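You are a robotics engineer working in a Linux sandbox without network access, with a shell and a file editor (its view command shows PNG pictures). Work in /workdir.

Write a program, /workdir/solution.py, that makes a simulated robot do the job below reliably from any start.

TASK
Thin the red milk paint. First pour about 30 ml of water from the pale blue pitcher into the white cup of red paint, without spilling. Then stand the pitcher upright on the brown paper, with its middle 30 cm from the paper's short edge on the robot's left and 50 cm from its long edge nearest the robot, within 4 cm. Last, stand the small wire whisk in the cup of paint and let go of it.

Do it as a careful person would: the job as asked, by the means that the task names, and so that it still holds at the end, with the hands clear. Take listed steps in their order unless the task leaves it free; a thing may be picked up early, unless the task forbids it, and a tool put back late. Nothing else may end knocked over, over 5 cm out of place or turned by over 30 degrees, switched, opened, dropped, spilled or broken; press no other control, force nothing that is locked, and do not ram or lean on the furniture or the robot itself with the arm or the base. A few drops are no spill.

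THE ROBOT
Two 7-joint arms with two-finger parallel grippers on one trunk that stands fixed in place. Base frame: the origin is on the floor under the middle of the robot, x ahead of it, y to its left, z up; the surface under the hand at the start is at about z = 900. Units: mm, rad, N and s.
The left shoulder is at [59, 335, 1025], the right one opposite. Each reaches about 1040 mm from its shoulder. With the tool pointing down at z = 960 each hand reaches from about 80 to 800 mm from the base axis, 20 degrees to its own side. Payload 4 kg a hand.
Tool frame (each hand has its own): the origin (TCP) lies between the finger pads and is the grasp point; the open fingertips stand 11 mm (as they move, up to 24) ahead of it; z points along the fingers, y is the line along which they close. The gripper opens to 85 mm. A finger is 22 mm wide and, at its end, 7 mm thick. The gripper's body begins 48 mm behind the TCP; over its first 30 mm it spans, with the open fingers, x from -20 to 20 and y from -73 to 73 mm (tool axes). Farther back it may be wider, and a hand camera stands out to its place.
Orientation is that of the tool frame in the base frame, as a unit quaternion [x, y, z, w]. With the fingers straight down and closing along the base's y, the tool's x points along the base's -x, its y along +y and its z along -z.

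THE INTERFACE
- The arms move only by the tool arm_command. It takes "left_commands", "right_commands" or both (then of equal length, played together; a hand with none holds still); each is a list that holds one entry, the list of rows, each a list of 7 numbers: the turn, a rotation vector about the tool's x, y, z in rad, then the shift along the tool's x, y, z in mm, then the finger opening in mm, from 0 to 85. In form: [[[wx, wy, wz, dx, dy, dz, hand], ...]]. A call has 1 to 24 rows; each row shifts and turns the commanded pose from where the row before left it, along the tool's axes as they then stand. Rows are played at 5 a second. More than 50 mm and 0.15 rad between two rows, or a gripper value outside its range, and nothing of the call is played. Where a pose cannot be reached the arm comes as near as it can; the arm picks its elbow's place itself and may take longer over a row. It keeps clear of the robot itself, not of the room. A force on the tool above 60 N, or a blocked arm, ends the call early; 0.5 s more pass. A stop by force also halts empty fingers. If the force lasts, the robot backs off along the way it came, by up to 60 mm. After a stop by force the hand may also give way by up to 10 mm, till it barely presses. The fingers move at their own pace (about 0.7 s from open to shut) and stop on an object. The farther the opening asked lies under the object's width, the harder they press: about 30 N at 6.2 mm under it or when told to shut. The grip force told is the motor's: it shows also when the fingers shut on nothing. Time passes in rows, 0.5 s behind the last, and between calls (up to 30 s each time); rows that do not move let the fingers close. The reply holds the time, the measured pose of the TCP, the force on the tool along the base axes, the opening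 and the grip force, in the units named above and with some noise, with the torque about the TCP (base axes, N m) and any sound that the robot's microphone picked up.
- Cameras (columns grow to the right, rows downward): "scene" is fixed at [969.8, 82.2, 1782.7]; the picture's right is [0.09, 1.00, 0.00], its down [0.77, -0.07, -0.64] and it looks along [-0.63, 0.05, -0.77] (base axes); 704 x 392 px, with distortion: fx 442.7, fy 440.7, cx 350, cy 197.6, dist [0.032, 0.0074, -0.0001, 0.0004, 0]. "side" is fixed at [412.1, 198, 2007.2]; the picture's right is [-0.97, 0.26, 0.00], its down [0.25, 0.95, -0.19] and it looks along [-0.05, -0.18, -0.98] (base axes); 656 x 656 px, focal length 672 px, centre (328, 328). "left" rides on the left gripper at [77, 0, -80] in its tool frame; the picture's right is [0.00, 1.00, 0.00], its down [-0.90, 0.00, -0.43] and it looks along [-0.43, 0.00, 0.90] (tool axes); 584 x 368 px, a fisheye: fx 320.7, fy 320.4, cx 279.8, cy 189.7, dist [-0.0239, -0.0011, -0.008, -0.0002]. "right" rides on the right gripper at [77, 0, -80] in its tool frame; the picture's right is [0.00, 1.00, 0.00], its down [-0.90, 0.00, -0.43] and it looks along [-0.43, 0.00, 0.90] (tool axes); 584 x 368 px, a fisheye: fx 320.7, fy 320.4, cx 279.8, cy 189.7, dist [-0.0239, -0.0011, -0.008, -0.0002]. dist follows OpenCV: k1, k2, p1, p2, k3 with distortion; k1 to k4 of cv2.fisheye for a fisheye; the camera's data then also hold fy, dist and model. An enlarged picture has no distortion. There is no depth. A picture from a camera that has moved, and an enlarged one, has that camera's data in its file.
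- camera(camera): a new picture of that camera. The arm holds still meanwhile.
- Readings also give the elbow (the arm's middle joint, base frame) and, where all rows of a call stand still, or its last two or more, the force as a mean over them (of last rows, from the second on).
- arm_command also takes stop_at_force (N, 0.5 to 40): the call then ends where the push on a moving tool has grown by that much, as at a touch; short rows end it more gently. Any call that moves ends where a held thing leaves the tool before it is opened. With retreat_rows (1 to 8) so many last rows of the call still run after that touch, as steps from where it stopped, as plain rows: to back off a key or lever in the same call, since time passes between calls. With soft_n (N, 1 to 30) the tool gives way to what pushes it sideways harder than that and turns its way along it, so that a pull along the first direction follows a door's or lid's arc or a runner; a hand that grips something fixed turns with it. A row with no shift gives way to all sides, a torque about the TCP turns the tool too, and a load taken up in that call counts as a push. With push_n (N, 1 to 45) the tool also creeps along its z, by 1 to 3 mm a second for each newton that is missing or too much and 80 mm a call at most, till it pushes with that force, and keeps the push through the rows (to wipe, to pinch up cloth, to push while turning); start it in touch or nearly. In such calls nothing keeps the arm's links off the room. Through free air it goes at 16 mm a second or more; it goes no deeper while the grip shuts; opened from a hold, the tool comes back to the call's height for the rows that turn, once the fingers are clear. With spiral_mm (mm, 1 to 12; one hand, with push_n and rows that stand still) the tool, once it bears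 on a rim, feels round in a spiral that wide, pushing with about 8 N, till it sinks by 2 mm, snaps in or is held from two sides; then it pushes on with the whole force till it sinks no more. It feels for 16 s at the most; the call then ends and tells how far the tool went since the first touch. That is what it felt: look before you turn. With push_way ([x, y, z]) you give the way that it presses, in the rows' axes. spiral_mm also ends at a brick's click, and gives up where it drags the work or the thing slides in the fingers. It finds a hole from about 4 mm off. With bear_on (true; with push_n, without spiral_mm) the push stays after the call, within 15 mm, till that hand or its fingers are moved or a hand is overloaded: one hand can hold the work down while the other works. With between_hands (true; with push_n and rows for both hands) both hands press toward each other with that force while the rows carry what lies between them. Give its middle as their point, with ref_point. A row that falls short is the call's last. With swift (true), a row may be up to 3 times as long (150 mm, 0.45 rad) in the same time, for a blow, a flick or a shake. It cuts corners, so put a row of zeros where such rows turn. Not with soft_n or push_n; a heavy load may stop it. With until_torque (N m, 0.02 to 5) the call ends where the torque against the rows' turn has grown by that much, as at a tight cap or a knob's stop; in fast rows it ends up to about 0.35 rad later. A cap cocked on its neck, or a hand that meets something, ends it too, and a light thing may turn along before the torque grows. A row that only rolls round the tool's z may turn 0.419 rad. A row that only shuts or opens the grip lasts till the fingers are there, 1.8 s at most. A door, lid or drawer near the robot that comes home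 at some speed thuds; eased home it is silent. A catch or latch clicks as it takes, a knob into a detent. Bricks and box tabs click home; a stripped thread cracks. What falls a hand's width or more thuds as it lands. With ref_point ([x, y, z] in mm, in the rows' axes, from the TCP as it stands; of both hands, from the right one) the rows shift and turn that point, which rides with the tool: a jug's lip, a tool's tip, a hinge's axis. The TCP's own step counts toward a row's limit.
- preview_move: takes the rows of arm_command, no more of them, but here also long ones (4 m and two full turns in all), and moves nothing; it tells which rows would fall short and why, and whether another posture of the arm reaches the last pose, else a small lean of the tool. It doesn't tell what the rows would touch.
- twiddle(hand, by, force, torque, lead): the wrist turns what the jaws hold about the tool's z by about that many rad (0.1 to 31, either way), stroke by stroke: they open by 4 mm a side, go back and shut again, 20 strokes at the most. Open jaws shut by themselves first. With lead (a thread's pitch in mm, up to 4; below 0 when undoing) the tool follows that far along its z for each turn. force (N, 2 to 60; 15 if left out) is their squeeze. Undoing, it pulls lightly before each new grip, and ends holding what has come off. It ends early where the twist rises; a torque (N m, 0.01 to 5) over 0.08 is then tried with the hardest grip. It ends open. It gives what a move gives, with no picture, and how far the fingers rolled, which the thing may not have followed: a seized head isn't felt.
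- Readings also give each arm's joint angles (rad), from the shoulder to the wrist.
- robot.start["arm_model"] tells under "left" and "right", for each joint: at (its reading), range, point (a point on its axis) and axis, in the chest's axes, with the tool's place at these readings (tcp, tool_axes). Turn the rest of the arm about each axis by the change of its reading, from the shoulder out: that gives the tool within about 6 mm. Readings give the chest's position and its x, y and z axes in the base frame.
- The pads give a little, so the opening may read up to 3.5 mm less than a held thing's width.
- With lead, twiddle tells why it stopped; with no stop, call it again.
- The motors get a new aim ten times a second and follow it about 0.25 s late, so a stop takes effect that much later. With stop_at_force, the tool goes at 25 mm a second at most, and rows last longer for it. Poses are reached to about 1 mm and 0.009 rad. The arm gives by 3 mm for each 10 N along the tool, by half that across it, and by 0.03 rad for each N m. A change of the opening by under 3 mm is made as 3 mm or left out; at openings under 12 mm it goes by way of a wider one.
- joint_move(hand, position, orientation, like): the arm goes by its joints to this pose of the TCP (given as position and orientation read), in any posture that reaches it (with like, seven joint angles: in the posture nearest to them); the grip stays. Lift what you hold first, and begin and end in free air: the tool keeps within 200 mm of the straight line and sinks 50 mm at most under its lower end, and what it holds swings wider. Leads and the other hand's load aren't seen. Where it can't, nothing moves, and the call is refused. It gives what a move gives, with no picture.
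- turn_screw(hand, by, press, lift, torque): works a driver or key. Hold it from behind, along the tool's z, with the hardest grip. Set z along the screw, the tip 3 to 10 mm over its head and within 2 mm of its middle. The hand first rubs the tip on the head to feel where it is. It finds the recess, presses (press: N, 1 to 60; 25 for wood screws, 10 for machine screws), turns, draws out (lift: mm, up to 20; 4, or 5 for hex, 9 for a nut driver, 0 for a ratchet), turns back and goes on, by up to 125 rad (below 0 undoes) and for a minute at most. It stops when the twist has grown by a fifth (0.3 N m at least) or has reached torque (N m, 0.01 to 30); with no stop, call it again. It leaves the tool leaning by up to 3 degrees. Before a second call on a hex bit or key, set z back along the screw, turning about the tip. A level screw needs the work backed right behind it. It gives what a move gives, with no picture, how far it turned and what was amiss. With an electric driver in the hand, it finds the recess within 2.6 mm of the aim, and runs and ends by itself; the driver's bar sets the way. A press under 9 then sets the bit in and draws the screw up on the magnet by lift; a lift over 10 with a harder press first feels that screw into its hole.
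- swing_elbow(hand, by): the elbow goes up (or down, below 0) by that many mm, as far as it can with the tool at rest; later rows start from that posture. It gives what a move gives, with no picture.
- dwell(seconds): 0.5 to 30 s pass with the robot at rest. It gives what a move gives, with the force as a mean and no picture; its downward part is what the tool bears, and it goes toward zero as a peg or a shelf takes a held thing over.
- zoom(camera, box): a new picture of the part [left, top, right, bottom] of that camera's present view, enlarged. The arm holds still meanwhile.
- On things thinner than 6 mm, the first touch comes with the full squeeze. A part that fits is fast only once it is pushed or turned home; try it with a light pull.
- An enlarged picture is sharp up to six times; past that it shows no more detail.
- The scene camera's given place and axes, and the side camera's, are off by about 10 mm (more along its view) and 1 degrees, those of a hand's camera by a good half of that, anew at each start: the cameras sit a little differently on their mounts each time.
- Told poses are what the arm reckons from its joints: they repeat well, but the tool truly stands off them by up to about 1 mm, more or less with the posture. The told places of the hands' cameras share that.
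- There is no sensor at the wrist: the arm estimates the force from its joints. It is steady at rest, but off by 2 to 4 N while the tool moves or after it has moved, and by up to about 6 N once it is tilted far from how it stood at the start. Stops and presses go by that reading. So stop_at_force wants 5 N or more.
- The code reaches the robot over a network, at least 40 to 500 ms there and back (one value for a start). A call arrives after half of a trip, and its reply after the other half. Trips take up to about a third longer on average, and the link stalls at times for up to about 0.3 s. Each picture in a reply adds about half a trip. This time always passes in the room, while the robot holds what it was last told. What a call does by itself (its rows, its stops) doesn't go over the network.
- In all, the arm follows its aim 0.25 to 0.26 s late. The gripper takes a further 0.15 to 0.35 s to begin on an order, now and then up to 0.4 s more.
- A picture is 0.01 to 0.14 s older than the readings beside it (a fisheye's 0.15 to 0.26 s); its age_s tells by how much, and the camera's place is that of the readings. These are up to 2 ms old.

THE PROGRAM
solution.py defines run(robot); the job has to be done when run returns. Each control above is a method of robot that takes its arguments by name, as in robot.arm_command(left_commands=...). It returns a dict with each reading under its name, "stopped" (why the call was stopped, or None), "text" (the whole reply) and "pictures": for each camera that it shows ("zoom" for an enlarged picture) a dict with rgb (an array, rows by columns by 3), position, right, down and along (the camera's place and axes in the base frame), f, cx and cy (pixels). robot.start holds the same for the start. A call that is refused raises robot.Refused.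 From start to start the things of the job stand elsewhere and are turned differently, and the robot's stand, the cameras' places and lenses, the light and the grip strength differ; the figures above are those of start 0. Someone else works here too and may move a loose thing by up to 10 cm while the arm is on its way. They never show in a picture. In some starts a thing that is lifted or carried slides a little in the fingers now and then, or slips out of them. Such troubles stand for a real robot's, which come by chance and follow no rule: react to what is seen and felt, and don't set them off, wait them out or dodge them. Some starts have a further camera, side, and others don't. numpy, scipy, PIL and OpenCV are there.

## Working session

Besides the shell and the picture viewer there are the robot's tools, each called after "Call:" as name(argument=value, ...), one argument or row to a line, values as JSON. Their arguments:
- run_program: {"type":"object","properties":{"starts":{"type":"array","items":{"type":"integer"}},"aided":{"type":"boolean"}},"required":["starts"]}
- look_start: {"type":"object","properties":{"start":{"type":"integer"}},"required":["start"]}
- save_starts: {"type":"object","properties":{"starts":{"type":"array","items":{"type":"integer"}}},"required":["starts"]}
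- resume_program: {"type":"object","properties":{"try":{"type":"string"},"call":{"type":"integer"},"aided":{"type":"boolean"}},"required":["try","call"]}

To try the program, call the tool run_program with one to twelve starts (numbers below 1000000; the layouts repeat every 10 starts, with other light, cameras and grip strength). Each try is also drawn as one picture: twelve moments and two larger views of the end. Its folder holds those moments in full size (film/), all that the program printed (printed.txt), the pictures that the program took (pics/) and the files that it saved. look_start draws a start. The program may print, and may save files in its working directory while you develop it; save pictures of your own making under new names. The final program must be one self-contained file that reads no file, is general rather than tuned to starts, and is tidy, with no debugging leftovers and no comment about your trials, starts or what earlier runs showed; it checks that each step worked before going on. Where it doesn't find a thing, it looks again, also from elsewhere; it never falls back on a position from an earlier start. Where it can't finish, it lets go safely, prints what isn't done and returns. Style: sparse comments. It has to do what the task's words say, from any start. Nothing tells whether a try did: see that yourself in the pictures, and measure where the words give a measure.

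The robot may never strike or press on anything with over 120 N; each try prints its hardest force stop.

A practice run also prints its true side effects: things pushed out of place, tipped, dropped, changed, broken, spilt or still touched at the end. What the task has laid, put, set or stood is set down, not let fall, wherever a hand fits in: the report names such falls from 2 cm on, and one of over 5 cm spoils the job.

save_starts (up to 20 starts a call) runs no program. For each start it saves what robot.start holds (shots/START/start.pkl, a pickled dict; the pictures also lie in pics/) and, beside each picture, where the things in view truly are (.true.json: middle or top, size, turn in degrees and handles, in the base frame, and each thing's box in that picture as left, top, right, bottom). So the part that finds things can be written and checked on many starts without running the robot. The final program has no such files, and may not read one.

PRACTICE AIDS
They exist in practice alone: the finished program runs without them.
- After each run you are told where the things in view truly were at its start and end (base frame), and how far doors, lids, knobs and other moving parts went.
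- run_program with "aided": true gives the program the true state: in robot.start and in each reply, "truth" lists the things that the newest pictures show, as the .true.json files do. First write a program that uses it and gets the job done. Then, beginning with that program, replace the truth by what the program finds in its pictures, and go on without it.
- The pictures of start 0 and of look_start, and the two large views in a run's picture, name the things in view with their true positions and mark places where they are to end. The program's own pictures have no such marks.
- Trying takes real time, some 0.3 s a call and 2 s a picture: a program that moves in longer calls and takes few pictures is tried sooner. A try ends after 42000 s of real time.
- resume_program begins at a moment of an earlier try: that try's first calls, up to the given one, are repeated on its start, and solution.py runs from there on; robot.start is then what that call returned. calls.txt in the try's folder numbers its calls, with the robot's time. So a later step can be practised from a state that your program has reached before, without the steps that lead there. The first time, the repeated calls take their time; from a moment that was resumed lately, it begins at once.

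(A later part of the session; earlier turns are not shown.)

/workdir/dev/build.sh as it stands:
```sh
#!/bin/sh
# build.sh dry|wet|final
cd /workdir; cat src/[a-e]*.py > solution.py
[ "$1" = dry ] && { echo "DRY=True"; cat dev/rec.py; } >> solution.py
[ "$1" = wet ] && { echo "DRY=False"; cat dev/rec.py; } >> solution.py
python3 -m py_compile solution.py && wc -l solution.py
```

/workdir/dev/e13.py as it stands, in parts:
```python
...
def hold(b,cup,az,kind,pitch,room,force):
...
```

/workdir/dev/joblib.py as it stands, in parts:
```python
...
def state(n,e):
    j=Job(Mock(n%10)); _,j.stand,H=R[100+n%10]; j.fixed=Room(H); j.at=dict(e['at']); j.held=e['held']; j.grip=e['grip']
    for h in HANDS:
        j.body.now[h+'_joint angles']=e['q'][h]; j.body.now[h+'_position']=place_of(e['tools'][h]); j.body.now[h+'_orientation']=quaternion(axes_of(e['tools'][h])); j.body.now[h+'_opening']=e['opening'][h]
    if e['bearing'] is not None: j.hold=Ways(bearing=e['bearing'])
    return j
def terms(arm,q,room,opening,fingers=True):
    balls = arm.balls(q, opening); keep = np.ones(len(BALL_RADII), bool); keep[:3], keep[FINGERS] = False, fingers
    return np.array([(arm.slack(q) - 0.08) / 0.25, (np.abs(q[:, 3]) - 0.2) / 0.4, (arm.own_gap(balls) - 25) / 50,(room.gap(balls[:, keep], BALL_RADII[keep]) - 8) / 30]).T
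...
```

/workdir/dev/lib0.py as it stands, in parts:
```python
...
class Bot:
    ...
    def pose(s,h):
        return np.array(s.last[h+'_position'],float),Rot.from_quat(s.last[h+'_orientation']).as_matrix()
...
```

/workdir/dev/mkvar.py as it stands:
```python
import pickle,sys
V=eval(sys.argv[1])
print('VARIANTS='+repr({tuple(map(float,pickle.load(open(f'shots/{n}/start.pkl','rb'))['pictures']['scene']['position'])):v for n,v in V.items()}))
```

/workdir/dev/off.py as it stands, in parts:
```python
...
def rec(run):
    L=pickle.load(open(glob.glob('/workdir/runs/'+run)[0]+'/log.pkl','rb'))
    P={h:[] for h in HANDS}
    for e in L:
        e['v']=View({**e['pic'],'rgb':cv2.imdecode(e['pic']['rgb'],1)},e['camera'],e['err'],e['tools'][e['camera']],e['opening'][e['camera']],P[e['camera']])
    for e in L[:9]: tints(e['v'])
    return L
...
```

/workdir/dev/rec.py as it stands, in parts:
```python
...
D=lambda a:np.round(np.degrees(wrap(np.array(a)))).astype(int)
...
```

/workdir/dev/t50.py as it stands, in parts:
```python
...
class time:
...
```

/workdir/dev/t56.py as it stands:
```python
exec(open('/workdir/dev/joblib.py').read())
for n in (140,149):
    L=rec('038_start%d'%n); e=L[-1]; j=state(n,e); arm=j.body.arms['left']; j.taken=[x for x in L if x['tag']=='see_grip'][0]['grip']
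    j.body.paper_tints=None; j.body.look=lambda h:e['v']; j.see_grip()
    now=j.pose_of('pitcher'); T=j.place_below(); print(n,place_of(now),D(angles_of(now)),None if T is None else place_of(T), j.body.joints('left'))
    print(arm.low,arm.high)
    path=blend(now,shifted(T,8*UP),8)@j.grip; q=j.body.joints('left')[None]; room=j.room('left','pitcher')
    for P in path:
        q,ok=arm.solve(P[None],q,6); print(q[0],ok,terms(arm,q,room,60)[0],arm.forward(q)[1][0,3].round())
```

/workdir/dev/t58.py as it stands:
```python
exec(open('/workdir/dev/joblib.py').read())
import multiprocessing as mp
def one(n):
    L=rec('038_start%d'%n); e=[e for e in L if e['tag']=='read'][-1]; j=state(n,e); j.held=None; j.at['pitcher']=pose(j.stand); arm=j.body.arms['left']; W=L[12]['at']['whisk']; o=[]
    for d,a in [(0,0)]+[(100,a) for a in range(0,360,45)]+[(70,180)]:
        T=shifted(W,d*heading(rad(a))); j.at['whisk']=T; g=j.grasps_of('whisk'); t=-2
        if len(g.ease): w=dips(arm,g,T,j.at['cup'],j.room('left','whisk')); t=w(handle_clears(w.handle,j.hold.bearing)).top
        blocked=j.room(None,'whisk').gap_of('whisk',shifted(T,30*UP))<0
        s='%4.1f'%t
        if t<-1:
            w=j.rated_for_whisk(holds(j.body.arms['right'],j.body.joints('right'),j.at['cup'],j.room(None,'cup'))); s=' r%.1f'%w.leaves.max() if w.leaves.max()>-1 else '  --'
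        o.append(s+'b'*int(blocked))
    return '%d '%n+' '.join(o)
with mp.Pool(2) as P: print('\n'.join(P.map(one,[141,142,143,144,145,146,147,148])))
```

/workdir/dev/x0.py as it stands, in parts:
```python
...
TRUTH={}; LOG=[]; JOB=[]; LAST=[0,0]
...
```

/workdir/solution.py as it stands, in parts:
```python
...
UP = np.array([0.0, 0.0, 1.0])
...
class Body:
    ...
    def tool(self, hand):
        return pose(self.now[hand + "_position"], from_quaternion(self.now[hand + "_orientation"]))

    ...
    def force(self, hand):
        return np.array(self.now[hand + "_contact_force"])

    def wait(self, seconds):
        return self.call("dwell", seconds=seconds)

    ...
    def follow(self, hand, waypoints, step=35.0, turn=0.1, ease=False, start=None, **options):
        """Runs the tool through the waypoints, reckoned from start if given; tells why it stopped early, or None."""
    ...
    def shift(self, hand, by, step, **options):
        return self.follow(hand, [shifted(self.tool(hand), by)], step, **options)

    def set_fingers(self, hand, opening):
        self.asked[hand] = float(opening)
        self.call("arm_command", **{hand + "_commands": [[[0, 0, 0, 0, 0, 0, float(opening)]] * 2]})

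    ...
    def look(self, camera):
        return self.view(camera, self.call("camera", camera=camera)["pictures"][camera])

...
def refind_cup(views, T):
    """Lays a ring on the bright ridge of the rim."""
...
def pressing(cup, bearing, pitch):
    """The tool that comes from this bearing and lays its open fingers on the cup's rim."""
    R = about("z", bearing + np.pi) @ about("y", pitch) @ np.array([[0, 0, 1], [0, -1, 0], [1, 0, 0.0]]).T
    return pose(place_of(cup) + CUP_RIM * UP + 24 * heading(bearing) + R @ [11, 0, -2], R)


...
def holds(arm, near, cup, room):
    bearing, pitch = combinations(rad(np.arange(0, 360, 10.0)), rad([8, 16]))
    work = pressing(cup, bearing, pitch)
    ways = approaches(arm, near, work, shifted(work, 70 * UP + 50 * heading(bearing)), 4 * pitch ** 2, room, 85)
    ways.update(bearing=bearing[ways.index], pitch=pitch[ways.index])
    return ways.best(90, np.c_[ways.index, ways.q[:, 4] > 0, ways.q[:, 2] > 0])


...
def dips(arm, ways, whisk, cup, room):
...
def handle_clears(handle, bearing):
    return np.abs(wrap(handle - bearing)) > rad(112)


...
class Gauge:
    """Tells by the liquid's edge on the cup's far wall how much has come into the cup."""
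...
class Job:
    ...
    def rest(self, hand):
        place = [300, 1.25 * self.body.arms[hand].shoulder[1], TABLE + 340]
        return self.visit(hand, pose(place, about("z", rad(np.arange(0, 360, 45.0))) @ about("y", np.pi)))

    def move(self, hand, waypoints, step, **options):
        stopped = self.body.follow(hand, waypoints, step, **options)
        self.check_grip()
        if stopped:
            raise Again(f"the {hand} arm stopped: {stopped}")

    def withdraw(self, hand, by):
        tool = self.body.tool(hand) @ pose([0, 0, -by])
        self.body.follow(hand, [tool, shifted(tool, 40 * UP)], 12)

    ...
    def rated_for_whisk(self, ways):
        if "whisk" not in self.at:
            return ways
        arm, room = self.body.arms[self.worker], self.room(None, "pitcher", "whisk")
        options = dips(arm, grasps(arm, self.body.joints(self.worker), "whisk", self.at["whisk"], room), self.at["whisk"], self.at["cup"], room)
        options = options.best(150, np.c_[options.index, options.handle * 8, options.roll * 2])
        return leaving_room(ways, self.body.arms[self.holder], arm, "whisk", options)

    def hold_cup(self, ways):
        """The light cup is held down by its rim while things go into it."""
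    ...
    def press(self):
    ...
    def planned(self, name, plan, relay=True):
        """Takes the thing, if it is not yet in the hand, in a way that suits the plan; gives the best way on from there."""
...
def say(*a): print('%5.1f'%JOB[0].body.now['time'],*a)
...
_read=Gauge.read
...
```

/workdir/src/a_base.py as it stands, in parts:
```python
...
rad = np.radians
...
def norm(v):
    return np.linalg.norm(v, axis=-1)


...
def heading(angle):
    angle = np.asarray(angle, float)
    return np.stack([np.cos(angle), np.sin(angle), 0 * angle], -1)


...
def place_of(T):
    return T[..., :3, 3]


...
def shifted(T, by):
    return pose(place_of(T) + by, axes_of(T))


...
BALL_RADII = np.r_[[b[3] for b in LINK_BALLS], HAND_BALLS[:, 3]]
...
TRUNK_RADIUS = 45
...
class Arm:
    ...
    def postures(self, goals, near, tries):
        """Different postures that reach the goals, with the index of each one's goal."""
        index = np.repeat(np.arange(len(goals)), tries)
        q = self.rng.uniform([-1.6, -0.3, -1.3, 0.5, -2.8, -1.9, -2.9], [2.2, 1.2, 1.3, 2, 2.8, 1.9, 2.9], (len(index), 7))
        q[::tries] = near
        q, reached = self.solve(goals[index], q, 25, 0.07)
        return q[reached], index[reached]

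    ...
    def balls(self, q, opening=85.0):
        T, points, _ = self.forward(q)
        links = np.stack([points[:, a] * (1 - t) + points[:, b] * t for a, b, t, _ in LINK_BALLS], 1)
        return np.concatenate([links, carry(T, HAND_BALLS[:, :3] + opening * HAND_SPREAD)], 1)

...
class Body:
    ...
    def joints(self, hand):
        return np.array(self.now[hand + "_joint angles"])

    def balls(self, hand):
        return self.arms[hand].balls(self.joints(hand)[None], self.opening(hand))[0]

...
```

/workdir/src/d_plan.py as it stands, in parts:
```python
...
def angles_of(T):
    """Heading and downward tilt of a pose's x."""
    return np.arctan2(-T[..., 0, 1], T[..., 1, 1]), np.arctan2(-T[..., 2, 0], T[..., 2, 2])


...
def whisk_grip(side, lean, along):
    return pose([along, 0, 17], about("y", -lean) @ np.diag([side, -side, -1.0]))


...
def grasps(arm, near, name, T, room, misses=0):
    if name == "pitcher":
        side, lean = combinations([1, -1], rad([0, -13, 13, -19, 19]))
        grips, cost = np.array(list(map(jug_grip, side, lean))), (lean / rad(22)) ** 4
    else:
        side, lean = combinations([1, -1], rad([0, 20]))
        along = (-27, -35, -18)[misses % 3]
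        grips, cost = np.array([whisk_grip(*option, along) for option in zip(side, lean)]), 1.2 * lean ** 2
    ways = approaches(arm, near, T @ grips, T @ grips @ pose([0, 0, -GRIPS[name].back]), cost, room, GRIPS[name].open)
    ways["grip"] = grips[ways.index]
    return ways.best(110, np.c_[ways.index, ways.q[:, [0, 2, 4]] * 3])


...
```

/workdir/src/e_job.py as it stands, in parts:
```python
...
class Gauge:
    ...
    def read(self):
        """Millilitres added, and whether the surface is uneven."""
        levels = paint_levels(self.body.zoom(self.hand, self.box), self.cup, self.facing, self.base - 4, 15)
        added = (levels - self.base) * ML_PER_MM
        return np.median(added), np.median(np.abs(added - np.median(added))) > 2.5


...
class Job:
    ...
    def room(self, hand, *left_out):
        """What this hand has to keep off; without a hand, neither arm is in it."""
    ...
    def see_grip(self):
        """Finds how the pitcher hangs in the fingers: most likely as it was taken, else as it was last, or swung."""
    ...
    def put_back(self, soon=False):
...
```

```bash
cd /workdir; cat > dev/t59.py <<'E'
exec(open('/workdir/dev/joblib.py').read())
for n,d,a in[(145,100,180),(143,70,180),(146,100,225),(148,100,315)]:
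    L=rec('038_start%d'%n); e=[e for e in L if e['tag']=='read'][-1]; j=state(n,e); j.held=None; j.at['pitcher']=pose(j.stand); arm=j.body.arms['left']; T=shifted(L[12]['at']['whisk'],d*heading(rad(a))); j.at['whisk']=T; room=j.room(None,'whisk')
    print(n,place_of(T).round(),place_of(j.at['cup']).round())
    for side in (1,-1):
      for lean in (-30,-15,0,20):
        o=[]
        for back in (0,60,110,160):
            q,i=arm.postures((T@whisk_grip(side,rad(lean),-27)@pose([0,0,-back]))[None],j.body.joints('left'),60); t=terms(arm,q,room,25,False); k=t.min(1).argmax(); b=arm.balls(q[k:k+1],25)[0]; tr=norm(b[:,:2])-BALL_RADII-TRUNK_RADIUS
            o.append('%s tr%d@%d'%(t[k,[0,2,3]].round(1),tr.min(),tr.argmin()))
        print(' ',side,lean,*o)
E
python3 dev/t59.py
```

```text
145 [180. -45. 908.] [ 358. -230.  900.]
  1 -30 [2.5 0.7 0.4] tr58@6 [2.3 1.9 2. ] tr122@15 [1.9 2.4 3.1] tr143@15 [1.3 2.8 3.5] tr165@15
  1 -15 [2.5 1.3 1.3] tr89@20 [2.7 1.5 2.9] tr100@20 [2.2 1.7 3.3] tr109@20 [1.8 1.9 3.5] tr118@20
  1 0 [0.8 0.3 1.1] tr41@11 [2.6 0.2 0.9] tr37@11 [2.5 0.2 0.8] tr33@11 [0.7 0.1 0.8] tr29@11
  1 20 [ 1.8 -1.6 -2.2] tr-54@11 [ 0.  -1.8 -2.5] tr-67@11 [-0.  -1.8 -2.5] tr-65@12 [ 0.9 -1.8 -2.5] tr-64@13
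  -1 -30 [2.9 0.6 1.5] tr54@22 [1.7 1.1 2.3] tr79@22 [1.7 1.5 3. ] tr101@22 [1.3 1.9 3.5] tr122@22
  -1 -15 [0.5 0.1 0.6] tr27@22 [0.8 0.3 1. ] tr38@22 [1.1 0.4 1.3] tr47@22 [1.6 0.6 1.6] tr56@22
  -1 0 [-0.  -0.4 -0.2] tr5@22 [-0.  -0.5 -0.3] tr1@22 [-0.  -0.6 -0.4] tr-2@22 [-0.  -0.6 -0.5] tr-6@22
  -1 20 [-0.  -1.6 -2.2] tr-54@11 [ 1.3 -1.9 -2.5] tr-67@23 [ 1.3 -1.8 -2.5] tr-65@12 [ 0.2 -1.8 -2.5] tr-64@13
143 [210. -94. 908.] [ 196. -196.  900.]
  1 -30 [-0.   1.4 -0.4] tr94@6 [1.8 1.6 1.1] tr103@6 [1.6 3.2 2.6] tr184@15 [0.9 3.6 3.4] tr205@15
  1 -15 [ 0.6  2.2 -0.3] tr134@20 [2.8 1.5 1.3] tr100@8 [2.2 2.3 2.9] tr142@9 [1.6 2.3 3.5] tr138@8
  1 0 [ 2.8  0.2 -0.1] tr37@9 [2.5 1.2 1.5] tr84@11 [2.  1.1 2.3] tr81@11 [1.4 0.9 2.1] tr69@10
  1 20 [ 2.1 -0.4 -0.3] tr2@11 [-0.  -0.7 -0.7] tr-11@11 [-0.  -0.9 -1. ] tr-19@11 [ 0.7 -0.9 -1.1] tr-22@10
  -1 -30 [ 2.6  1.5 -0.4] tr102@22 [2.1 2.  1.1] tr126@22 [1.6 2.4 2.6] tr146@22 [0.9 2.8 3.6] tr166@22
  -1 -15 [ 3.1  1.1 -0.3] tr77@22 [1.3 1.2 1.3] tr87@22 [1.6 1.4 2.9] tr95@22 [1.6 1.6 3.1] tr103@22
  -1 0 [ 2.9  0.6 -0.1] tr55@23 [1.5 0.5 1.3] tr51@23 [1.8 0.5 1.2] tr47@23 [1.  0.4 1.1] tr44@23
  -1 20 [ 2.4 -0.4 -0.3] tr2@11 [ 0.9 -0.7 -0.7] tr-11@11 [-0.  -0.9 -1. ] tr-20@23 [ 0.1 -1.  -1.2] tr-23@23
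146 [ 209. -115.  908.] [ 224. -183.  900.]
  1 -30 [ 2.   0.3 -1. ] tr37@6 [2.1 2.9 0.8] tr170@15 [1.5 3.3 2.3] tr191@15 [0.8 3.5 3.6] tr197@4
  1 -15 [ 3.   0.  -0.7] tr26@7 [2.7 1.5 1.1] tr98@8 [2.1 2.2 2.8] tr133@8 [1.5 2.  3.6] tr125@8
  1 0 [ 1.7  1.5 -0.4] tr99@11 [2.3 1.4 1.4] tr92@10 [1.5 1.3 2.7] tr91@11 [1.5 0.9 2.2] tr71@10
  1 20 [ 2.1 -0.1 -0.1] tr18@10 [-0.  -0.3 -0.1] tr8@11 [-0.  -0.6 -0.5] tr-5@10 [-0.  -0.6 -0.6] tr-6@10
  -1 -30 [ 2.  1. -1.] tr74@6 [2.  2.2 0.8] tr135@22 [1.5 2.6 2.3] tr154@22 [0.8 3.  3.6] tr174@22
  -1 -15 [ 2.6  0.4 -0.7] tr47@7 [2.7 1.5 1.1] tr98@22 [1.7 1.6 2.8] tr106@22 [1.5 1.8 3.5] tr114@22
  -1 0 [ 3.  -0.2 -0.4] tr15@8 [2.2 0.7 1.4] tr62@23 [1.4 0.7 1.6] tr58@23 [0.8 0.6 1.5] tr55@23
  -1 20 [-0.  -0.1 -0.1] tr20@11 [-0.  -0.3 -0.1] tr7@11 [-0.  -0.6 -0.5] tr-5@10 [-0.  -0.6 -0.6] tr-6@10
148 [350. -65. 908.] [ 290. -152.  900.]Traceback (most recent call last):
  File "/workdir/dev/t59.py", line 9, in <module>
    q,i=arm.postures((T@whisk_grip(side,rad(lean),-27)@pose([0,0,-back]))[None],j.body.joints('left'),60); t=terms(arm,q,room,25,False); k=t.min(1).argmax(); b=arm.balls(q[k:k+1],25)[0]; tr=norm(b[:,:2])-BALL_RADII-TRUNK_RADIUS
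                                                                                                                                           ~~~~~~~~~~~~~~~^^
ValueError: attempt to get argmax of an empty sequence
```

```bash
cd /workdir; sed -i 's/side, lean = combinations(\[1, -1\], rad(\[0, 20\]))/side, lean = combinations([1, -1], rad([0, 20, -18]))/; s/for option in zip(side, lean)\]), 1.2 \* lean \*\* 2$/for option in zip(side, lean)]), 1.2 * lean ** 2 + 0.2 * (lean < 0)/' src/d_plan.py; grep -n "lean" src/d_plan.py | tail -4; python3 dev/t58.py; sed -i 's/^    path=blend/    if T is None: continue\n    path=blend/' dev/t56.py; cat >> dev/t56.py <<'E'
for n in (140,149):
    L=rec('038_start%d'%n); e=L[-1]; j=state(n,e); j.taken=[x for x in L if x['tag']=='see_grip'][0]['grip']; j.body.look=lambda h:e['v']; j.see_grip()
    j.leave_jug=lambda T:print('leave',place_of(T)); j.put_jug=lambda w:print('put',place_of(w.path[-1]),D(angles_of(w.path[-1])[0]),w.ease); j.move=lambda *a,**k:1/0
    j.put_back(soon=True)
E
python3 dev/t56.py | grep -v "^\["
```

```text
159:        side, lean = combinations([1, -1], rad([0, -13, 13, -19, 19]))
160:        grips, cost = np.array(list(map(jug_grip, side, lean))), (lean / rad(22)) ** 4
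162:        side, lean = combinations([1, -1], rad([0, 20, -18]))
164:        grips, cost = np.array([whisk_grip(*option, along) for option in zip(side, lean)]), 1.2 * lean ** 2 + 0.2 * (lean < 0)
141  0.4  0.5b  0.4b  0.5  0.5b  0.3  0.4  r0.5  0.4b  0.4
142  0.5  0.4  0.4b  0.5  0.5b  0.4  0.5  0.5  0.5b  0.4
143  0.4  0.4  0.4b  0.5  0.5b  0.4   --b   --b  0.5   --
144  0.5  0.5  0.4b  0.5  0.5b  0.2  0.5  0.5  0.5  0.5
145  0.5  0.4  0.5b  0.5  0.5b -0.0  0.5  0.5  0.5  0.5
146  0.5  0.5  0.5b  0.5  0.5b  0.0   --   --b  0.2  0.5
147  0.5  0.4  0.4b  0.5  0.5b  0.5   --b   --b -0.1  0.5
148  0.5  0.5  0.4b  0.5  0.5b  0.2  0.5   --b   --  0.5
140 [ 535.99 -244.11  975.05] [173  38] None [ 0.85  0.76 -0.74  1.07 -1.72 -1.3   0.08]
149 [672.46 -49.7  949.42] [-158   28] None [ 0.76  0.82 -0.19  0.71  0.85  1.4   0.22]
put [457.62 -82.19 900.  ] 113 0.7990196158720787
put [571.22 115.87 900.  ] -158 1.0
```

```bash
cd /workdir; cat dev/xb.sh; cat > dev/x5.py <<'E'

def amount(g): return '%.1f'%np.mean([_read(g)[0] for _ in range(2)])
class Lap:
    def __init__(s,b): s.b=b; s.o=[]; s.t=time.time(); s.s=b.now['time']
    def __call__(s,tag):
        s.o.append('%s %.0f/%.1f'%(tag,time.time()-s.t,s.b.now['time']-s.s)); s.t=time.time(); s.s=s.b.now['time']
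def cupnow(j):
    j.body.look(j.holder); c=TRUTH['paint cup']; return c['centre'][:2],c['yaw'],c['tilt']
def pour(j):
    import os
    b=j.body; n=int(os.getcwd().split('start')[-1]); h=j.holder; v=n//10
    ways=j.rated_for_whisk(holds(b.arms[h],b.joints(h),j.at['cup'],j.room(None,'cup')))
    j.rest(j.worker); j.hold_cup(ways)
    def plan(ways,whisk):
        ways=dips(b.arms['left'],ways,whisk,j.at['cup'],j.room('left','whisk')); return ways(handle_clears(ways.handle,j.hold.bearing))
    way=j.planned('whisk',plan); j.move('left',way.path[:-2]@j.grip,22)
    g=Gauge(b,h,j.at['cup'],j.hold.bearing); say('X start',amount(g),cupnow(j))
    for k in range(3):
        step=[9,4,18][(k+v)%3]; lap=Lap(b)
        j.move('left',way.path[-2:]@j.grip,step,turn=.03*step/9); lap('dip%d'%step)
        for _ in range(3): b.wait(1.5); lap('w')
        a=amount(g)
        if k<2:
            lap=[lap,Lap(b)]; j.move('left',way.path[[-2,-3]]@j.grip,9,turn=.03); lap[1]('out'); b.wait(4); lap[1]('w'); say('X',*lap[0].o,'ml',a,'|',*lap[1].o,'ml',amount(g))
        else: say('X',*lap.o,'ml',a)
    lap=Lap(b); j.held=None; b.set_fingers('left',25); lap('open'); b.follow('left',[b.tool('left')@pose([0,0,-40])],12); lap('back'); b.wait(3); lap('w'); say('X',*lap.o,'ml',amount(g),cupnow(j))
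    j.withdraw('left',30)
    for k in range(4):
        step=[.5,3,1.2,6][(k+v)%4]; lap=Lap(b); z=b.tool(h)
        b.shift(h,12*UP,step); lap('ease%.1f'%step); b.shift(h,8*UP,4); lap('up')
        for _ in range(2): b.wait(1.5); lap('w')
        c=cupnow(j); say('X',*lap.o,c)
        if c[2]>5 or k==3: break
        T=refind_cup([b.look(h)],j.at['cup'])
        if T is not None: j.at['cup']=T
        lap=Lap(b); j.move(h,[shifted(pressing(j.at['cup'],j.hold.bearing,j.hold.pitch),4*UP)],6); b.wait(.5); j.unloaded=b.force(h)[2]; j.press(); lap('press'); b.wait(3); lap('w'); say('X',*lap.o)
Job.pour=pour
Job.stand_jug=lambda s:None
Job.stand_whisk=lambda s:None
Job.clear_off=lambda s:None
E
dev/build.sh wet; cp solution.py old/solution_038b.py; cat dev/x5.py >> solution.py; python3 -m py_compile solution.py
```

```text
#!/bin/sh
# xb.sh layout experiment.py variants
cd /workdir; cat src/[a-e]*.py dev/x0.py $2 > solution.py
python - "$1" >> solution.py <<'P'
import pickle,sys,zlib,base64,numpy as np
at,stand,H=pickle.load(open('/workdir/dev/rooms2.pkl','rb'))[100+int(sys.argv[1])]
print('AT=',{k:v.tolist() for k,v in at.items()}); print('STAND=',stand.tolist()); print('HMAP=',base64.b64encode(zlib.compress(H.astype(np.uint8).tobytes())))
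P
python dev/mkvar.py "$3" >> solution.py; python -m py_compile solution.py
1716 solution.py
```

Call:
run_program(
  starts=[301,312,324,335,348,357,366,373],
  aided=true,
)

```text
start 301: the program ran to its end; ended at 255 s after 157 calls; force stops 0; side effects: spilled 10 ml, which were soaked up; picture: runs/039_start301/film.png
truly, at the start (base frame, mm): pale blue pitcher middle [510.0, 370.0, 978.0], turned 89.0 degrees; paint cup middle [502.0, -71.0, 938.0], turned -75.0 degrees; papered table top top [540.0, -300.0, 900.0], turned -90.0 degrees; mini whisk middle [316.0, 1.0, 912.0], turned -6.0 degrees; bottle cap middle [326.0, 323.0, 1030.0], turned -28.0 degrees; bonding agent bottle middle [326.0, 323.0, 967.0], turned -28.0 degrees; used measuring scoop middle [356.0, 231.0, 918.0], turned -90.0 degrees; two-inch paint brush middle [405.0, 57.0, 907.0], turned 4.0 degrees; kraft paper sheet middle [534.0, -316.0, 900.0], its own corners [[172.0, 411.0, 900.0], [165.0, -1039.0, 900.0], [887.0, -1044.0, 900.0], [888.0, 435.0, 900.0]], 100% lying open; half-painted board middle [504.0, -425.0, 910.0], turned -21.0 degrees
truly, at the end (base frame, mm): pale blue pitcher middle [509.0, 369.0, 978.0], turned 89.0 degrees; paint cup middle [503.0, -70.0, 938.0], turned -78.0 degrees; mini whisk middle [523.0, -57.0, 960.0], turned -144.0 degrees; two-inch paint brush middle [405.0, 56.0, 907.0], turned 4.0 degrees; kraft paper sheet middle [534.0, -316.0, 900.0], its own corners [[171.0, 409.0, 900.0], [165.0, -1040.0, 900.0], [887.0, -1044.0, 900.0], [887.0, 435.0, 900.0]], 100% lying open; half-painted board middle [504.0, -425.0, 910.0], turned -21.0 degrees; used measuring scoop middle [356.0, 230.0, 918.0], turned -90.0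 degrees; bottle cap middle [325.0, 322.0, 1030.0], turned -28.0 degrees; bonding agent bottle middle [325.0, 322.0, 967.0], turned -28.0 degrees

start 312: the program ran to its end; ended at 238 s after 158 calls; force stops 0; side effects: spilled 9 ml, which were soaked up; picture: runs/039_start312/film.png
truly, at the start (base frame, mm): pale blue pitcher middle [535.0, 141.0, 978.0], turned -105.0 degrees; paint cup middle [521.0, -184.0, 938.0], turned 108.0 degrees; papered table top top [540.0, -400.0, 900.0], turned -90.0 degrees; mini whisk middle [316.0, -99.0, 912.0], turned -6.0 degrees; bottle cap middle [326.0, 223.0, 1030.0], turned -28.0 degrees; bonding agent bottle middle [326.0, 223.0, 967.0], turned -28.0 degrees; used measuring scoop middle [356.0, 131.0, 918.0], turned -90.0 degrees; two-inch paint brush middle [405.0, -43.0, 907.0], turned 4.0 degrees; kraft paper sheet middle [534.0, -416.0, 900.0], its own corners [[172.0, 311.0, 900.0], [165.0, -1139.0, 900.0], [887.0, -1144.0, 900.0], [888.0, 335.0, 900.0]], 100% lying open; half-painted board middle [504.0, -525.0, 910.0], turned -21.0 degrees
truly, at the end (base frame, mm): pale blue pitcher middle [535.0, 141.0, 978.0], turned -105.0 degrees; paint cup middle [521.0, -184.0, 938.0], turned 107.0 degrees; papered table top top [540.0, -400.0, 900.0], turned -90.0 degrees; mini whisk middle [545.0, -182.0, 960.0], turned -178.0 degrees; two-inch paint brush middle [405.0, -43.0, 907.0], turned 4.0 degrees; kraft paper sheet middle [534.0, -416.0, 900.0], its own corners [[172.0, 311.0, 900.0], [165.0, -1139.0, 900.0], [887.0, -1144.0, 900.0], [888.0, 335.0, 900.0]], 100% lying open; half-painted board middle [504.0, -525.0, 910.0], turned -21.0 degrees; used measuring scoop middle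 [356.0, 131.0, 918.0], turned -90.0 degrees; bottle cap middle [326.0, 223.0, 1030.0], turned -28.0 degrees
truly, parts that move: kitchen scale tare button slides from 0 (shut) to 2 (open) mm: -0 at the start, -0 to -0 on the way, -0 at the end

start 324: the program ran to its end; ended at 235 s after 151 calls; force stops 0; side effects: spilled 8 ml, which were soaked up; picture: runs/039_start324/film.png
truly, at the start (base frame, mm): pale blue pitcher middle [568.0, 288.0, 978.0], turned 160.0 degrees; paint cup middle [498.0, -144.0, 938.0], turned 154.0 degrees; papered table top top [540.0, -300.0, 900.0], turned -90.0 degrees; mini whisk middle [316.0, 1.0, 912.0], turned -6.0 degrees; white mixing cup middle [280.0, 595.0, 938.0], turned -90.0 degrees; bottle cap middle [326.0, 323.0, 1030.0], turned -28.0 degrees; kitchen scale tare button middle [238.0, 729.0, 919.0], slid to -0.0 (shut 0.0, open 2.0); two-inch paint brush middle [405.0, 57.0, 907.0], turned 4.0 degrees; powder spoon middle [475.0, 700.0, 909.0], turned -87.0 degrees; kitchen scale middle [320.0, 790.0, 909.0], turned -86.0 degrees; bonding agent bottle middle [326.0, 323.0, 967.0], turned -28.0 degrees; yellow mixing cup middle [580.0, 600.0, 938.0], turned -90.0 degrees; kraft paper sheet middle [534.0, -316.0, 900.0], its own corners [[172.0, 411.0, 900.0], [165.0, -1039.0, 900.0], [887.0, -1044.0, 900.0], [888.0, 435.0, 900.0]], 100% lying open; used measuring scoop middle [356.0, 231.0, 918.0], turned -90.0 degrees; mixer switch middle [424.0, 922.0, 933.0], slid to 0.0 (shut 0.0, open 12.0); powder tub middle [590.0, 810.0, 943.0], turned -55.0 degrees
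truly, at the end (base frame, mm): pale blue pitcher middle [568.0, 288.0, 978.0], turned 160.0 degrees; paint cup middle [493.0, -143.0, 938.0], turned 159.0 degrees; papered table top top [540.0, -300.0, 900.0], turned -90.0 degrees; mini whisk middle [513.0, -130.0, 959.0], turned -150.0 degrees; kraft paper sheet middle [534.0, -316.0, 900.0], its own corners [[172.0, 411.0, 900.0], [165.0, -1039.0, 900.0], [887.0, -1044.0, 900.0], [888.0, 435.0, 900.0]], 100% lying open; two-inch paint brush middle [405.0, 57.0, 907.0], turned 4.0 degrees; half-painted board middle [504.0, -425.0, 910.0], turned -21.0 degrees; used measuring scoop middle [356.0, 231.0, 918.0], turned -90.0 degrees
truly, parts that move: kitchen scale tare button slides from 0 (shut) to 2 (open) mm: -0 at the start, -0 to -0 on the way, -0 at the end; mixer switch slides from 0 (shut) to 12 (open) mm: 0 at the start, 0 to 0 on the way, 0 at the end

start 335: the program ran to its end; ended at 249 s after 150 calls; force stops 0; side effects: spilled 8 ml, which were soaked up; picture: runs/039_start335/film.png
truly, at the start (base frame, mm): pale blue pitcher middle [552.0, 197.0, 978.0], turned 75.0 degrees; paint cup middle [357.0, -229.0, 938.0], turned -89.0 degrees; papered table top top [540.0, -350.0, 900.0], turned -90.0 degrees; mini whisk middle [316.0, -49.0, 912.0], turned -6.0 degrees; bottle cap middle [326.0, 273.0, 1030.0], turned -28.0 degrees; used measuring scoop middle [356.0, 181.0, 918.0], turned -90.0 degrees; bonding agent bottle middle [326.0, 273.0, 967.0], turned -28.0 degrees; two-inch paint brush middle [405.0, 7.0, 907.0], turned 4.0 degrees; kraft paper sheet middle [534.0, -366.0, 900.0], its own corners [[172.0, 361.0, 900.0], [165.0, -1089.0, 900.0],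 [887.0, -1094.0, 900.0], [888.0, 385.0, 900.0]], 100% lying open
truly, at the end (base frame, mm): pale blue pitcher middle [552.0, 197.0, 978.0], turned 75.0 degrees; paint cup middle [358.0, -227.0, 938.0], turned -88.0 degrees; papered table top top [540.0, -350.0, 900.0], turned -90.0 degrees; mini whisk middle [381.0, -220.0, 960.0], turned -167.0 degrees; kraft paper sheet middle [534.0, -366.0, 900.0], its own corners [[172.0, 360.0, 900.0], [165.0, -1089.0, 900.0], [887.0, -1094.0, 900.0], [887.0, 385.0, 900.0]], 100% lying open; two-inch paint brush middle [405.0, 6.0, 907.0], turned 4.0 degrees; half-painted board middle [504.0, -475.0, 910.0], turned -21.0 degrees; used measuring scoop middle [356.0, 180.0, 918.0], turned -90.0 degrees

start 348: the program ran to its end; ended at 280 s after 146 calls; force stops 0; side effects: spilled 7 ml, which were soaked up; picture: runs/039_start348/film.png
truly, at the start (base frame, mm): pale blue pitcher middle [647.0, 269.0, 978.0], turned -70.0 degrees; paint cup middle [291.0, -153.0, 938.0], turned 99.0 degrees; papered table top top [540.0, -300.0, 900.0], turned -90.0 degrees; mini whisk middle [316.0, 1.0, 912.0], turned -6.0 degrees; white mixing cup middle [280.0, 595.0, 938.0], turned -90.0 degrees; bottle cap middle [326.0, 322.0, 1030.0], turned -28.0 degrees; kitchen scale tare button middle [238.0, 729.0, 919.0], slid to -0.0 (shut 0.0, open 2.0); two-inch paint brush middle [405.0, 57.0, 907.0], turned 4.0 degrees; powder spoon middle [475.0, 700.0, 909.0], turned -87.0 degrees; bonding agent bottle middle [326.0, 323.0, 967.0], turned -28.0 degrees; kitchen scale middle [320.0, 790.0, 909.0], turned -86.0 degrees; yellow mixing cup middle [580.0, 600.0, 938.0], turned -90.0 degrees; kraft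 paper sheet middle [534.0, -316.0, 900.0], its own corners [[172.0, 411.0, 900.0], [165.0, -1039.0, 900.0], [887.0, -1044.0, 900.0], [888.0, 435.0, 900.0]], 100% lying open; used measuring scoop middle [356.0, 231.0, 918.0], turned -90.0 degrees; mixer switch middle [424.0, 922.0, 933.0], slid to 0.0 (shut 0.0, open 12.0); powder tub middle [590.0, 810.0, 943.0], turned -55.0 degrees
truly, at the end (base frame, mm): pale blue pitcher middle [647.0, 269.0, 978.0], turned -70.0 degrees; paint cup middle [290.0, -151.0, 938.0], turned 98.0 degrees; papered table top top [540.0, -300.0, 900.0], turned -90.0 degrees; mini whisk middle [267.0, -147.0, 960.0], turned -10.0 degrees; two-inch paint brush middle [405.0, 57.0, 907.0], turned 4.0 degrees; kraft paper sheet middle [534.0, -316.0, 900.0], its own corners [[172.0, 411.0, 900.0], [165.0, -1039.0, 900.0], [887.0, -1044.0, 900.0], [888.0, 435.0, 900.0]], 100% lying open; half-painted board middle [504.0, -425.0, 910.0], turned -21.0 degrees; used measuring scoop middle [356.0, 231.0, 918.0], turned -90.0 degrees; bottle cap middle [326.0, 323.0, 1030.0], turned -28.0 degrees
truly, parts that move: kitchen scale tare button slides from 0 (shut) to 2 (open) mm: -0 at the start, -0 to -0 on the way, -0 at the end; mixer switch slides from 0 (shut) to 12 (open) mm: 0 at the start, 0 to 0 on the way, 0 at the end

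start 357: the program ran to its end; ended at 259 s after 145 calls; force stops 0; side effects: spilled 5 ml, which were soaked up; picture: runs/039_start357/film.png
truly, at the start (base frame, mm): pale blue pitcher middle [745.0, 215.0, 978.0], turned -170.0 degrees; paint cup middle [247.0, -120.0, 938.0], turned 138.0 degrees; papered table top top [590.0, -300.0, 900.0], turned -90.0 degrees; mini whisk middle [366.0, 1.0, 912.0], turned -6.0 degrees; bottle cap middle [376.0, 323.0, 1030.0], turned -28.0 degrees; bonding agent bottle middle [376.0, 323.0, 967.0], turned -28.0 degrees; used measuring scoop middle [406.0, 231.0, 918.0], turned -90.0 degrees; two-inch paint brush middle [455.0, 57.0, 907.0], turned 4.0 degrees; kraft paper sheet middle [584.0, -316.0, 900.0], its own corners [[222.0, 411.0, 900.0], [215.0, -1039.0, 900.0], [937.0, -1044.0, 900.0], [938.0, 435.0, 900.0]], 100% lying open
truly, at the end (base frame, mm): pale blue pitcher middle [745.0, 215.0, 978.0], turned -170.0 degrees; paint cup middle [250.0, -120.0, 938.0], turned 132.0 degrees; papered table top top [590.0, -300.0, 900.0], turned -90.0 degrees; mini whisk middle [226.0, -122.0, 959.0], turned 2.0 degrees; two-inch paint brush middle [455.0, 57.0, 907.0], turned 4.0 degrees; kraft paper sheet middle [584.0, -316.0, 900.0], its own corners [[222.0, 411.0, 900.0], [215.0, -1039.0, 900.0], [937.0, -1044.0, 900.0], [938.0, 435.0, 900.0]], 100% lying open; used measuring scoop middle [406.0, 231.0, 918.0], turned -90.0 degrees; half-painted board middle [554.0, -425.0, 910.0], turned -21.0 degrees
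truly, parts that move: kitchen scale tare button slides from 0 (shut) to 2 (open) mm: -0 at the start, -0 to -0 on the way, -0 at the end

start 366: the program ran to its end; ended at 225 s after 147 calls; force stops 0; side effects: spilled 7 ml, which were soaked up; picture: runs/039_start366/film.png
truly, at the start (base frame, mm): pale blue pitcher middle [621.0, 328.0, 978.0], turned 39.0 degrees; paint cup middle [225.0, -186.0, 938.0], turned -66.0 degrees; papered table top top [540.0, -350.0, 900.0], turned -90.0 degrees; mini whisk middle [316.0, -49.0, 912.0], turned -6.0 degrees; white mixing cup middle [280.0, 545.0, 938.0], turned -90.0 degrees; kitchen scale tare button middle [238.0, 679.0, 919.0], slid to -0.0 (shut 0.0, open 2.0); two-inch paint brush middle [405.0, 7.0, 907.0], turned 4.0 degrees; kitchen scale middle [320.0, 740.0, 909.0], turned -86.0 degrees; bottle cap middle [326.0, 273.0, 1030.0], turned -28.0 degrees; powder spoon middle [475.0, 650.0, 909.0], turned -87.0 degrees; yellow mixing cup middle [580.0, 550.0, 938.0], turned -90.0 degrees; bonding agent bottle middle [326.0, 273.0, 967.0], turned -28.0 degrees; kraft paper sheet middle [534.0, -366.0, 900.0], its own corners [[172.0, 361.0, 900.0], [165.0, -1089.0, 900.0], [887.0, -1094.0, 900.0], [888.0, 385.0, 900.0]], 100% lying open; mixer switch middle [424.0, 872.0, 933.0], slid to 0.0 (shut 0.0, open 12.0); powder tub middle [590.0, 760.0, 943.0], turned -55.0 degrees; used measuring scoop middle [356.0, 181.0, 918.0], turned -90.0 degrees
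truly, at the end (base frame, mm): pale blue pitcher middle [621.0, 328.0, 978.0], turned 39.0 degrees; paint cup middle [227.0, -187.0, 938.0], turned -65.0 degrees; papered table top top [540.0, -350.0, 900.0], turned -90.0 degrees; mini whisk middle [203.0, -185.0, 960.0], turned -2.0 degrees; two-inch paint brush middle [405.0, 7.0, 907.0], turned 4.0 degrees; kraft paper sheet middle [534.0, -366.0, 900.0], its own corners [[172.0, 361.0, 900.0], [165.0, -1089.0, 900.0], [887.0, -1094.0, 900.0], [888.0, 385.0, 900.0]], 100% lying open; half-painted board middle [504.0, -475.0, 910.0], turned -21.0 degrees; used measuring scoop middle [356.0, 181.0, 918.0], turned -90.0 degrees
truly, parts that move: kitchen scale tare button slides from 0 (shut) to 2 (open) mm: -0 at the start, -0 to -0 on the way, -0 at the end; mixer switch slides from 0 (shut) to 12 (open) mm: 0 at the start, 0 to 0 on the way, 0 at the end

start 373: the program ran to its end; ended at 252 s after 145 calls; force stops 0; side effects: spilled 7 ml, which were soaked up; picture: runs/039_start373/film.png
truly, at the start (base frame, mm): pale blue pitcher middle [673.0, 237.0, 978.0], turned -136.0 degrees; paint cup middle [195.0, -198.0, 938.0], turned 92.0 degrees; papered table top top [540.0, -400.0, 900.0], turned -90.0 degrees; mini whisk middle [316.0, -99.0, 912.0], turned -6.0 degrees; white mixing cup middle [280.0, 495.0, 938.0], turned -90.0 degrees; kitchen scale tare button middle [238.0, 629.0, 919.0], slid to -0.0 (shut 0.0, open 2.0); powder spoon middle [475.0, 600.0, 909.0], turned -87.0 degrees; kitchen scale middle [320.0, 690.0, 909.0], turned -86.0 degrees; two-inch paint brush middle [405.0, -43.0, 907.0], turned 4.0 degrees; bottle cap middle [326.0, 223.0, 1030.0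], turned -28.0 degrees; yellow mixing cup middle [580.0, 500.0, 938.0], turned -90.0 degrees; mixer switch middle [424.0, 822.0, 933.0], slid to 0.0 (shut 0.0, open 12.0); bonding agent bottle middle [326.0, 223.0, 967.0], turned -28.0 degrees; powder tub middle [590.0, 710.0, 943.0], turned -55.0 degrees; cordless paint mixer middle [423.0, 822.0, 915.0], turned -90.0 degrees; used measuring scoop middle [356.0, 131.0, 918.0], turned -90.0 degrees
truly, at the end (base frame, mm): pale blue pitcher middle [673.0, 237.0, 978.0], turned -136.0 degrees; paint cup middle [196.0, -200.0, 938.0], turned 88.0 degrees; papered table top top [540.0, -400.0, 900.0], turned -90.0 degrees; mini whisk middle [173.0, -205.0, 959.0], turned 10.0 degrees; two-inch paint brush middle [405.0, -43.0, 907.0], turned 4.0 degrees; used measuring scoop middle [356.0, 131.0, 918.0], turned -90.0 degrees; kraft paper sheet middle [534.0, -416.0, 900.0], its own corners [[172.0, 311.0, 900.0], [165.0, -1139.0, 900.0], [887.0, -1144.0, 900.0], [888.0, 335.0, 900.0]], 100% lying open; half-painted board middle [504.0, -524.0, 910.0], turned -21.0 degrees
truly, parts that move: kitchen scale tare button slides from 0 (shut) to 2 (open) mm: -0 at the start, -0 to -0 on the way, -0 at the end; mixer switch slides from 0 (shut) to 12 (open) mm: 0 at the start, 0 to 0 on the way, 0 at the end
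```

```bash
cd /workdir; for d in runs/039*; do echo "== ${d#*start} $(grep ' press ' $d/out.txt | head -1 | cut -c7-22)"; grep " X " $d/out.txt | cut -c9- | sed 's/\.0,/,/g; s/\.0\]/]/g; s/\.0)/)/g; s/w \([0-9]*\)\/[0-9.]*/w\1/g' | grep -v "^press" | cut -c1-130; done
```

```text
== 301 press -70 8 [ 0.
start 0.0 ([503, -70], -75, 0)
dip9 56/3.9 w12 w5 w4 ml -5.5 | out 62/3.0 w7 ml -4.6
dip4 36/4.9 w6 w5 w4 ml -6.4 | out 58/3.1 w8 ml -2.1
dip18 37/2.3 w5 w5 w4 ml -7.5
open 22/2.1 back 19/1.6 w13 ml -8.2 ([503, -70], -75, 0)
ease1.2 61/2.9 up 5/1.3 w2 w2 ([503, -70], -75, 0)
ease6.0 16/1.3 up 2/1.3 w3 w2 ([503, -70], -75, 0)
ease0.5 120/6.4 up 8/1.3 w3 w2 ([503, -71], -78, 0)
ease3.0 28/1.7 up 2/1.3 w2 w3 ([503, -70], -78, 0)
== 312 press -120 8 [ 1
start 0.4 ([521, -184], 108, 0)
dip4 62/4.9 w6 w4 w4 ml -5.5 | out 57/2.5 w7 ml -4.3
dip18 43/1.7 w32 w12 w4 ml -5.7 | out 58/2.4 w7 ml -2.1
dip9 54/2.5 w6 w4 w4 ml -6.7
open 10/1.9 back 17/1.5 w24 ml -8.0 ([521, -184], 108, 0)
ease6.0 29/1.2 up 2/1.2 w3 w3 ([521, -184], 108, 0)
ease0.5 96/6.2 up 2/1.2 w3 w3 ([522, -184], 107, 0)
ease3.0 18/1.6 up 2/1.2 w3 w3 ([521, -184], 107, 0)
ease1.2 37/2.8 up 2/1.2 w3 w3 ([521, -184], 107, 0)
== 324 press -110 16 [ 
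start 0.0 ([498, -143], 154, 0)
dip18 35/2.8 w7 w4 w4 ml -5.5 | out 59/2.8 w8 ml -3.5
dip9 58/2.7 w5 w5 w5 ml -4.6 | out 55/2.8 w8 ml -3.9
dip4 51/4.8 w4 w5 w5 ml -5.7
open 9/2.1 back 10/1.4 w12 ml -6.6 ([499, -143], 154, 0)
ease0.5 78/6.2 up 2/1.3 w3 w3 ([499, -144], 154, 0)
ease3.0 35/1.6 up 2/1.3 w3 w3 ([499, -144], 154, 0)
ease1.2 39/2.8 up 2/1.2 w3 w3 ([496, -144], 156, 0)
ease6.0 13/1.3 up 3/1.2 w3 w3 ([493, -143], 159, 0)
== 335 press -100 8 [ 2
start 0.0 ([356, -229], -89, 0)
dip9 57/3.9 w5 w4 w4 ml -4.6 | out 61/3.1 w7 ml -4.3
dip4 50/4.8 w8 w5 w4 ml -5.9 | out 58/3.1 w7 ml -4.6
dip18 36/2.5 w4 w5 w4 ml -5.5
open 23/2.1 back 15/1.5 w25 ml -6.0 ([356, -228], -89, 0)
ease3.0 18/1.7 up 2/1.4 w3 w3 ([356, -228], -89, 0)
ease1.2 29/2.9 up 2/1.3 w3 w4 ([359, -227], -88, 0)
ease6.0 16/1.3 up 2/1.4 w3 w4 ([359, -227], -88, 0)
ease0.5 70/6.4 up 2/1.3 w4 w3 ([358, -227], -88, 0)
== 348 press -70 8 [ 1.
start 0.0 ([291, -152], 99, 0)
dip4 51/8.0 w8 w5 w5 ml -5.9 | out 62/3.9 w8 ml -1.4
dip18 37/3.2 w7 w6 w6 ml -5.0 | out 58/4.0 w8 ml -2.0
dip9 51/4.0 w5 w5 w6 ml -5.9
open 15/3.7 back 12/1.8 w33 ml -5.7 ([290, -152], 99, 0)
ease1.2 95/3.1 up 51/1.6 w3 w4 ([291, -152], 99, 0)
ease6.0 18/1.6 up 3/1.6 w3 w3 ([290, -151], 98, 0)
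ease0.5 68/6.9 up 2/1.6 w3 w3 ([290, -151], 98, 0)
ease3.0 16/2.0 up 2/1.5 w3 w3 ([290, -151], 98, 0)
== 357 press -60 8 [-2.
start 0.0 ([247, -120], 138, 0)
dip18 39/4.0 w5 w6 w5 ml -4.8 | out 63/3.4 w9 ml -3.7
dip9 71/3.3 w11 w5 w5 ml -6.0 | out 58/3.5 w8 ml -4.6
dip4 39/5.3 w5 w5 w5 ml -5.3
open 23/2.5 back 18/1.7 w38 ml -4.8 ([247, -119], 138, 0)
ease6.0 42/1.4 up 65/1.4 w36 w3 ([249, -121], 133, 0)
ease0.5 47/6.7 up 3/1.4 w4 w4 ([249, -121], 132, 0)
ease3.0 20/1.8 up 3/1.4 w3 w3 ([250, -120], 132, 0)
ease1.2 27/3.0 up 2/1.4 w4 w4 ([250, -120], 132, 0)
== 366 press -50 16 [-2
start 0.0 ([225, -186], -66, 0)
dip9 63/3.4 w7 w5 w4 ml -5.0 | out 59/2.9 w8 ml -2.1
dip4 69/4.8 w6 w4 w4 ml -4.3 | out 54/2.7 w8 ml -1.4
dip18 38/1.9 w5 w5 w5 ml -4.6
open 11/2.0 back 14/1.4 w33 ml -4.6 ([225, -186], -66, 0)
ease0.5 69/6.3 up 2/1.3 w2 w2 ([225, -186], -66, 0)
ease3.0 14/1.7 up 1/1.2 w2 w3 ([226, -186], -66, 0)
ease1.2 39/2.8 up 2/1.3 w3 w2 ([227, -187], -65, 0)
ease6.0 22/1.3 up 2/1.2 w2 w2 ([227, -187], -65, 0)
== 373 press -40 8 [ 3.
start 0.0 ([195, -198], 92, 0)
dip4 51/6.9 w8 w5 w5 ml -6.7 | out 58/3.4 w8 ml -2.5
dip18 42/2.6 w6 w5 w6 ml -7.3 | out 55/3.4 w8 ml -2.8
dip9 56/3.4 w7 w5 w5 ml -8.2
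open 11/2.6 back 18/1.6 w35 ml -8.2 ([195, -198], 92, 0)
ease3.0 16/1.8 up 2/1.5 w3 w4 ([195, -198], 92, 0)
ease1.2 28/3.0 up 3/1.4 w3 w3 ([195, -198], 92, 0)
ease6.0 26/1.4 up 2/1.4 w3 w3 ([195, -198], 92, 0)
ease0.5 190/6.6 up 60/1.4 w13 w3 ([196, -200], 88, 0)
```

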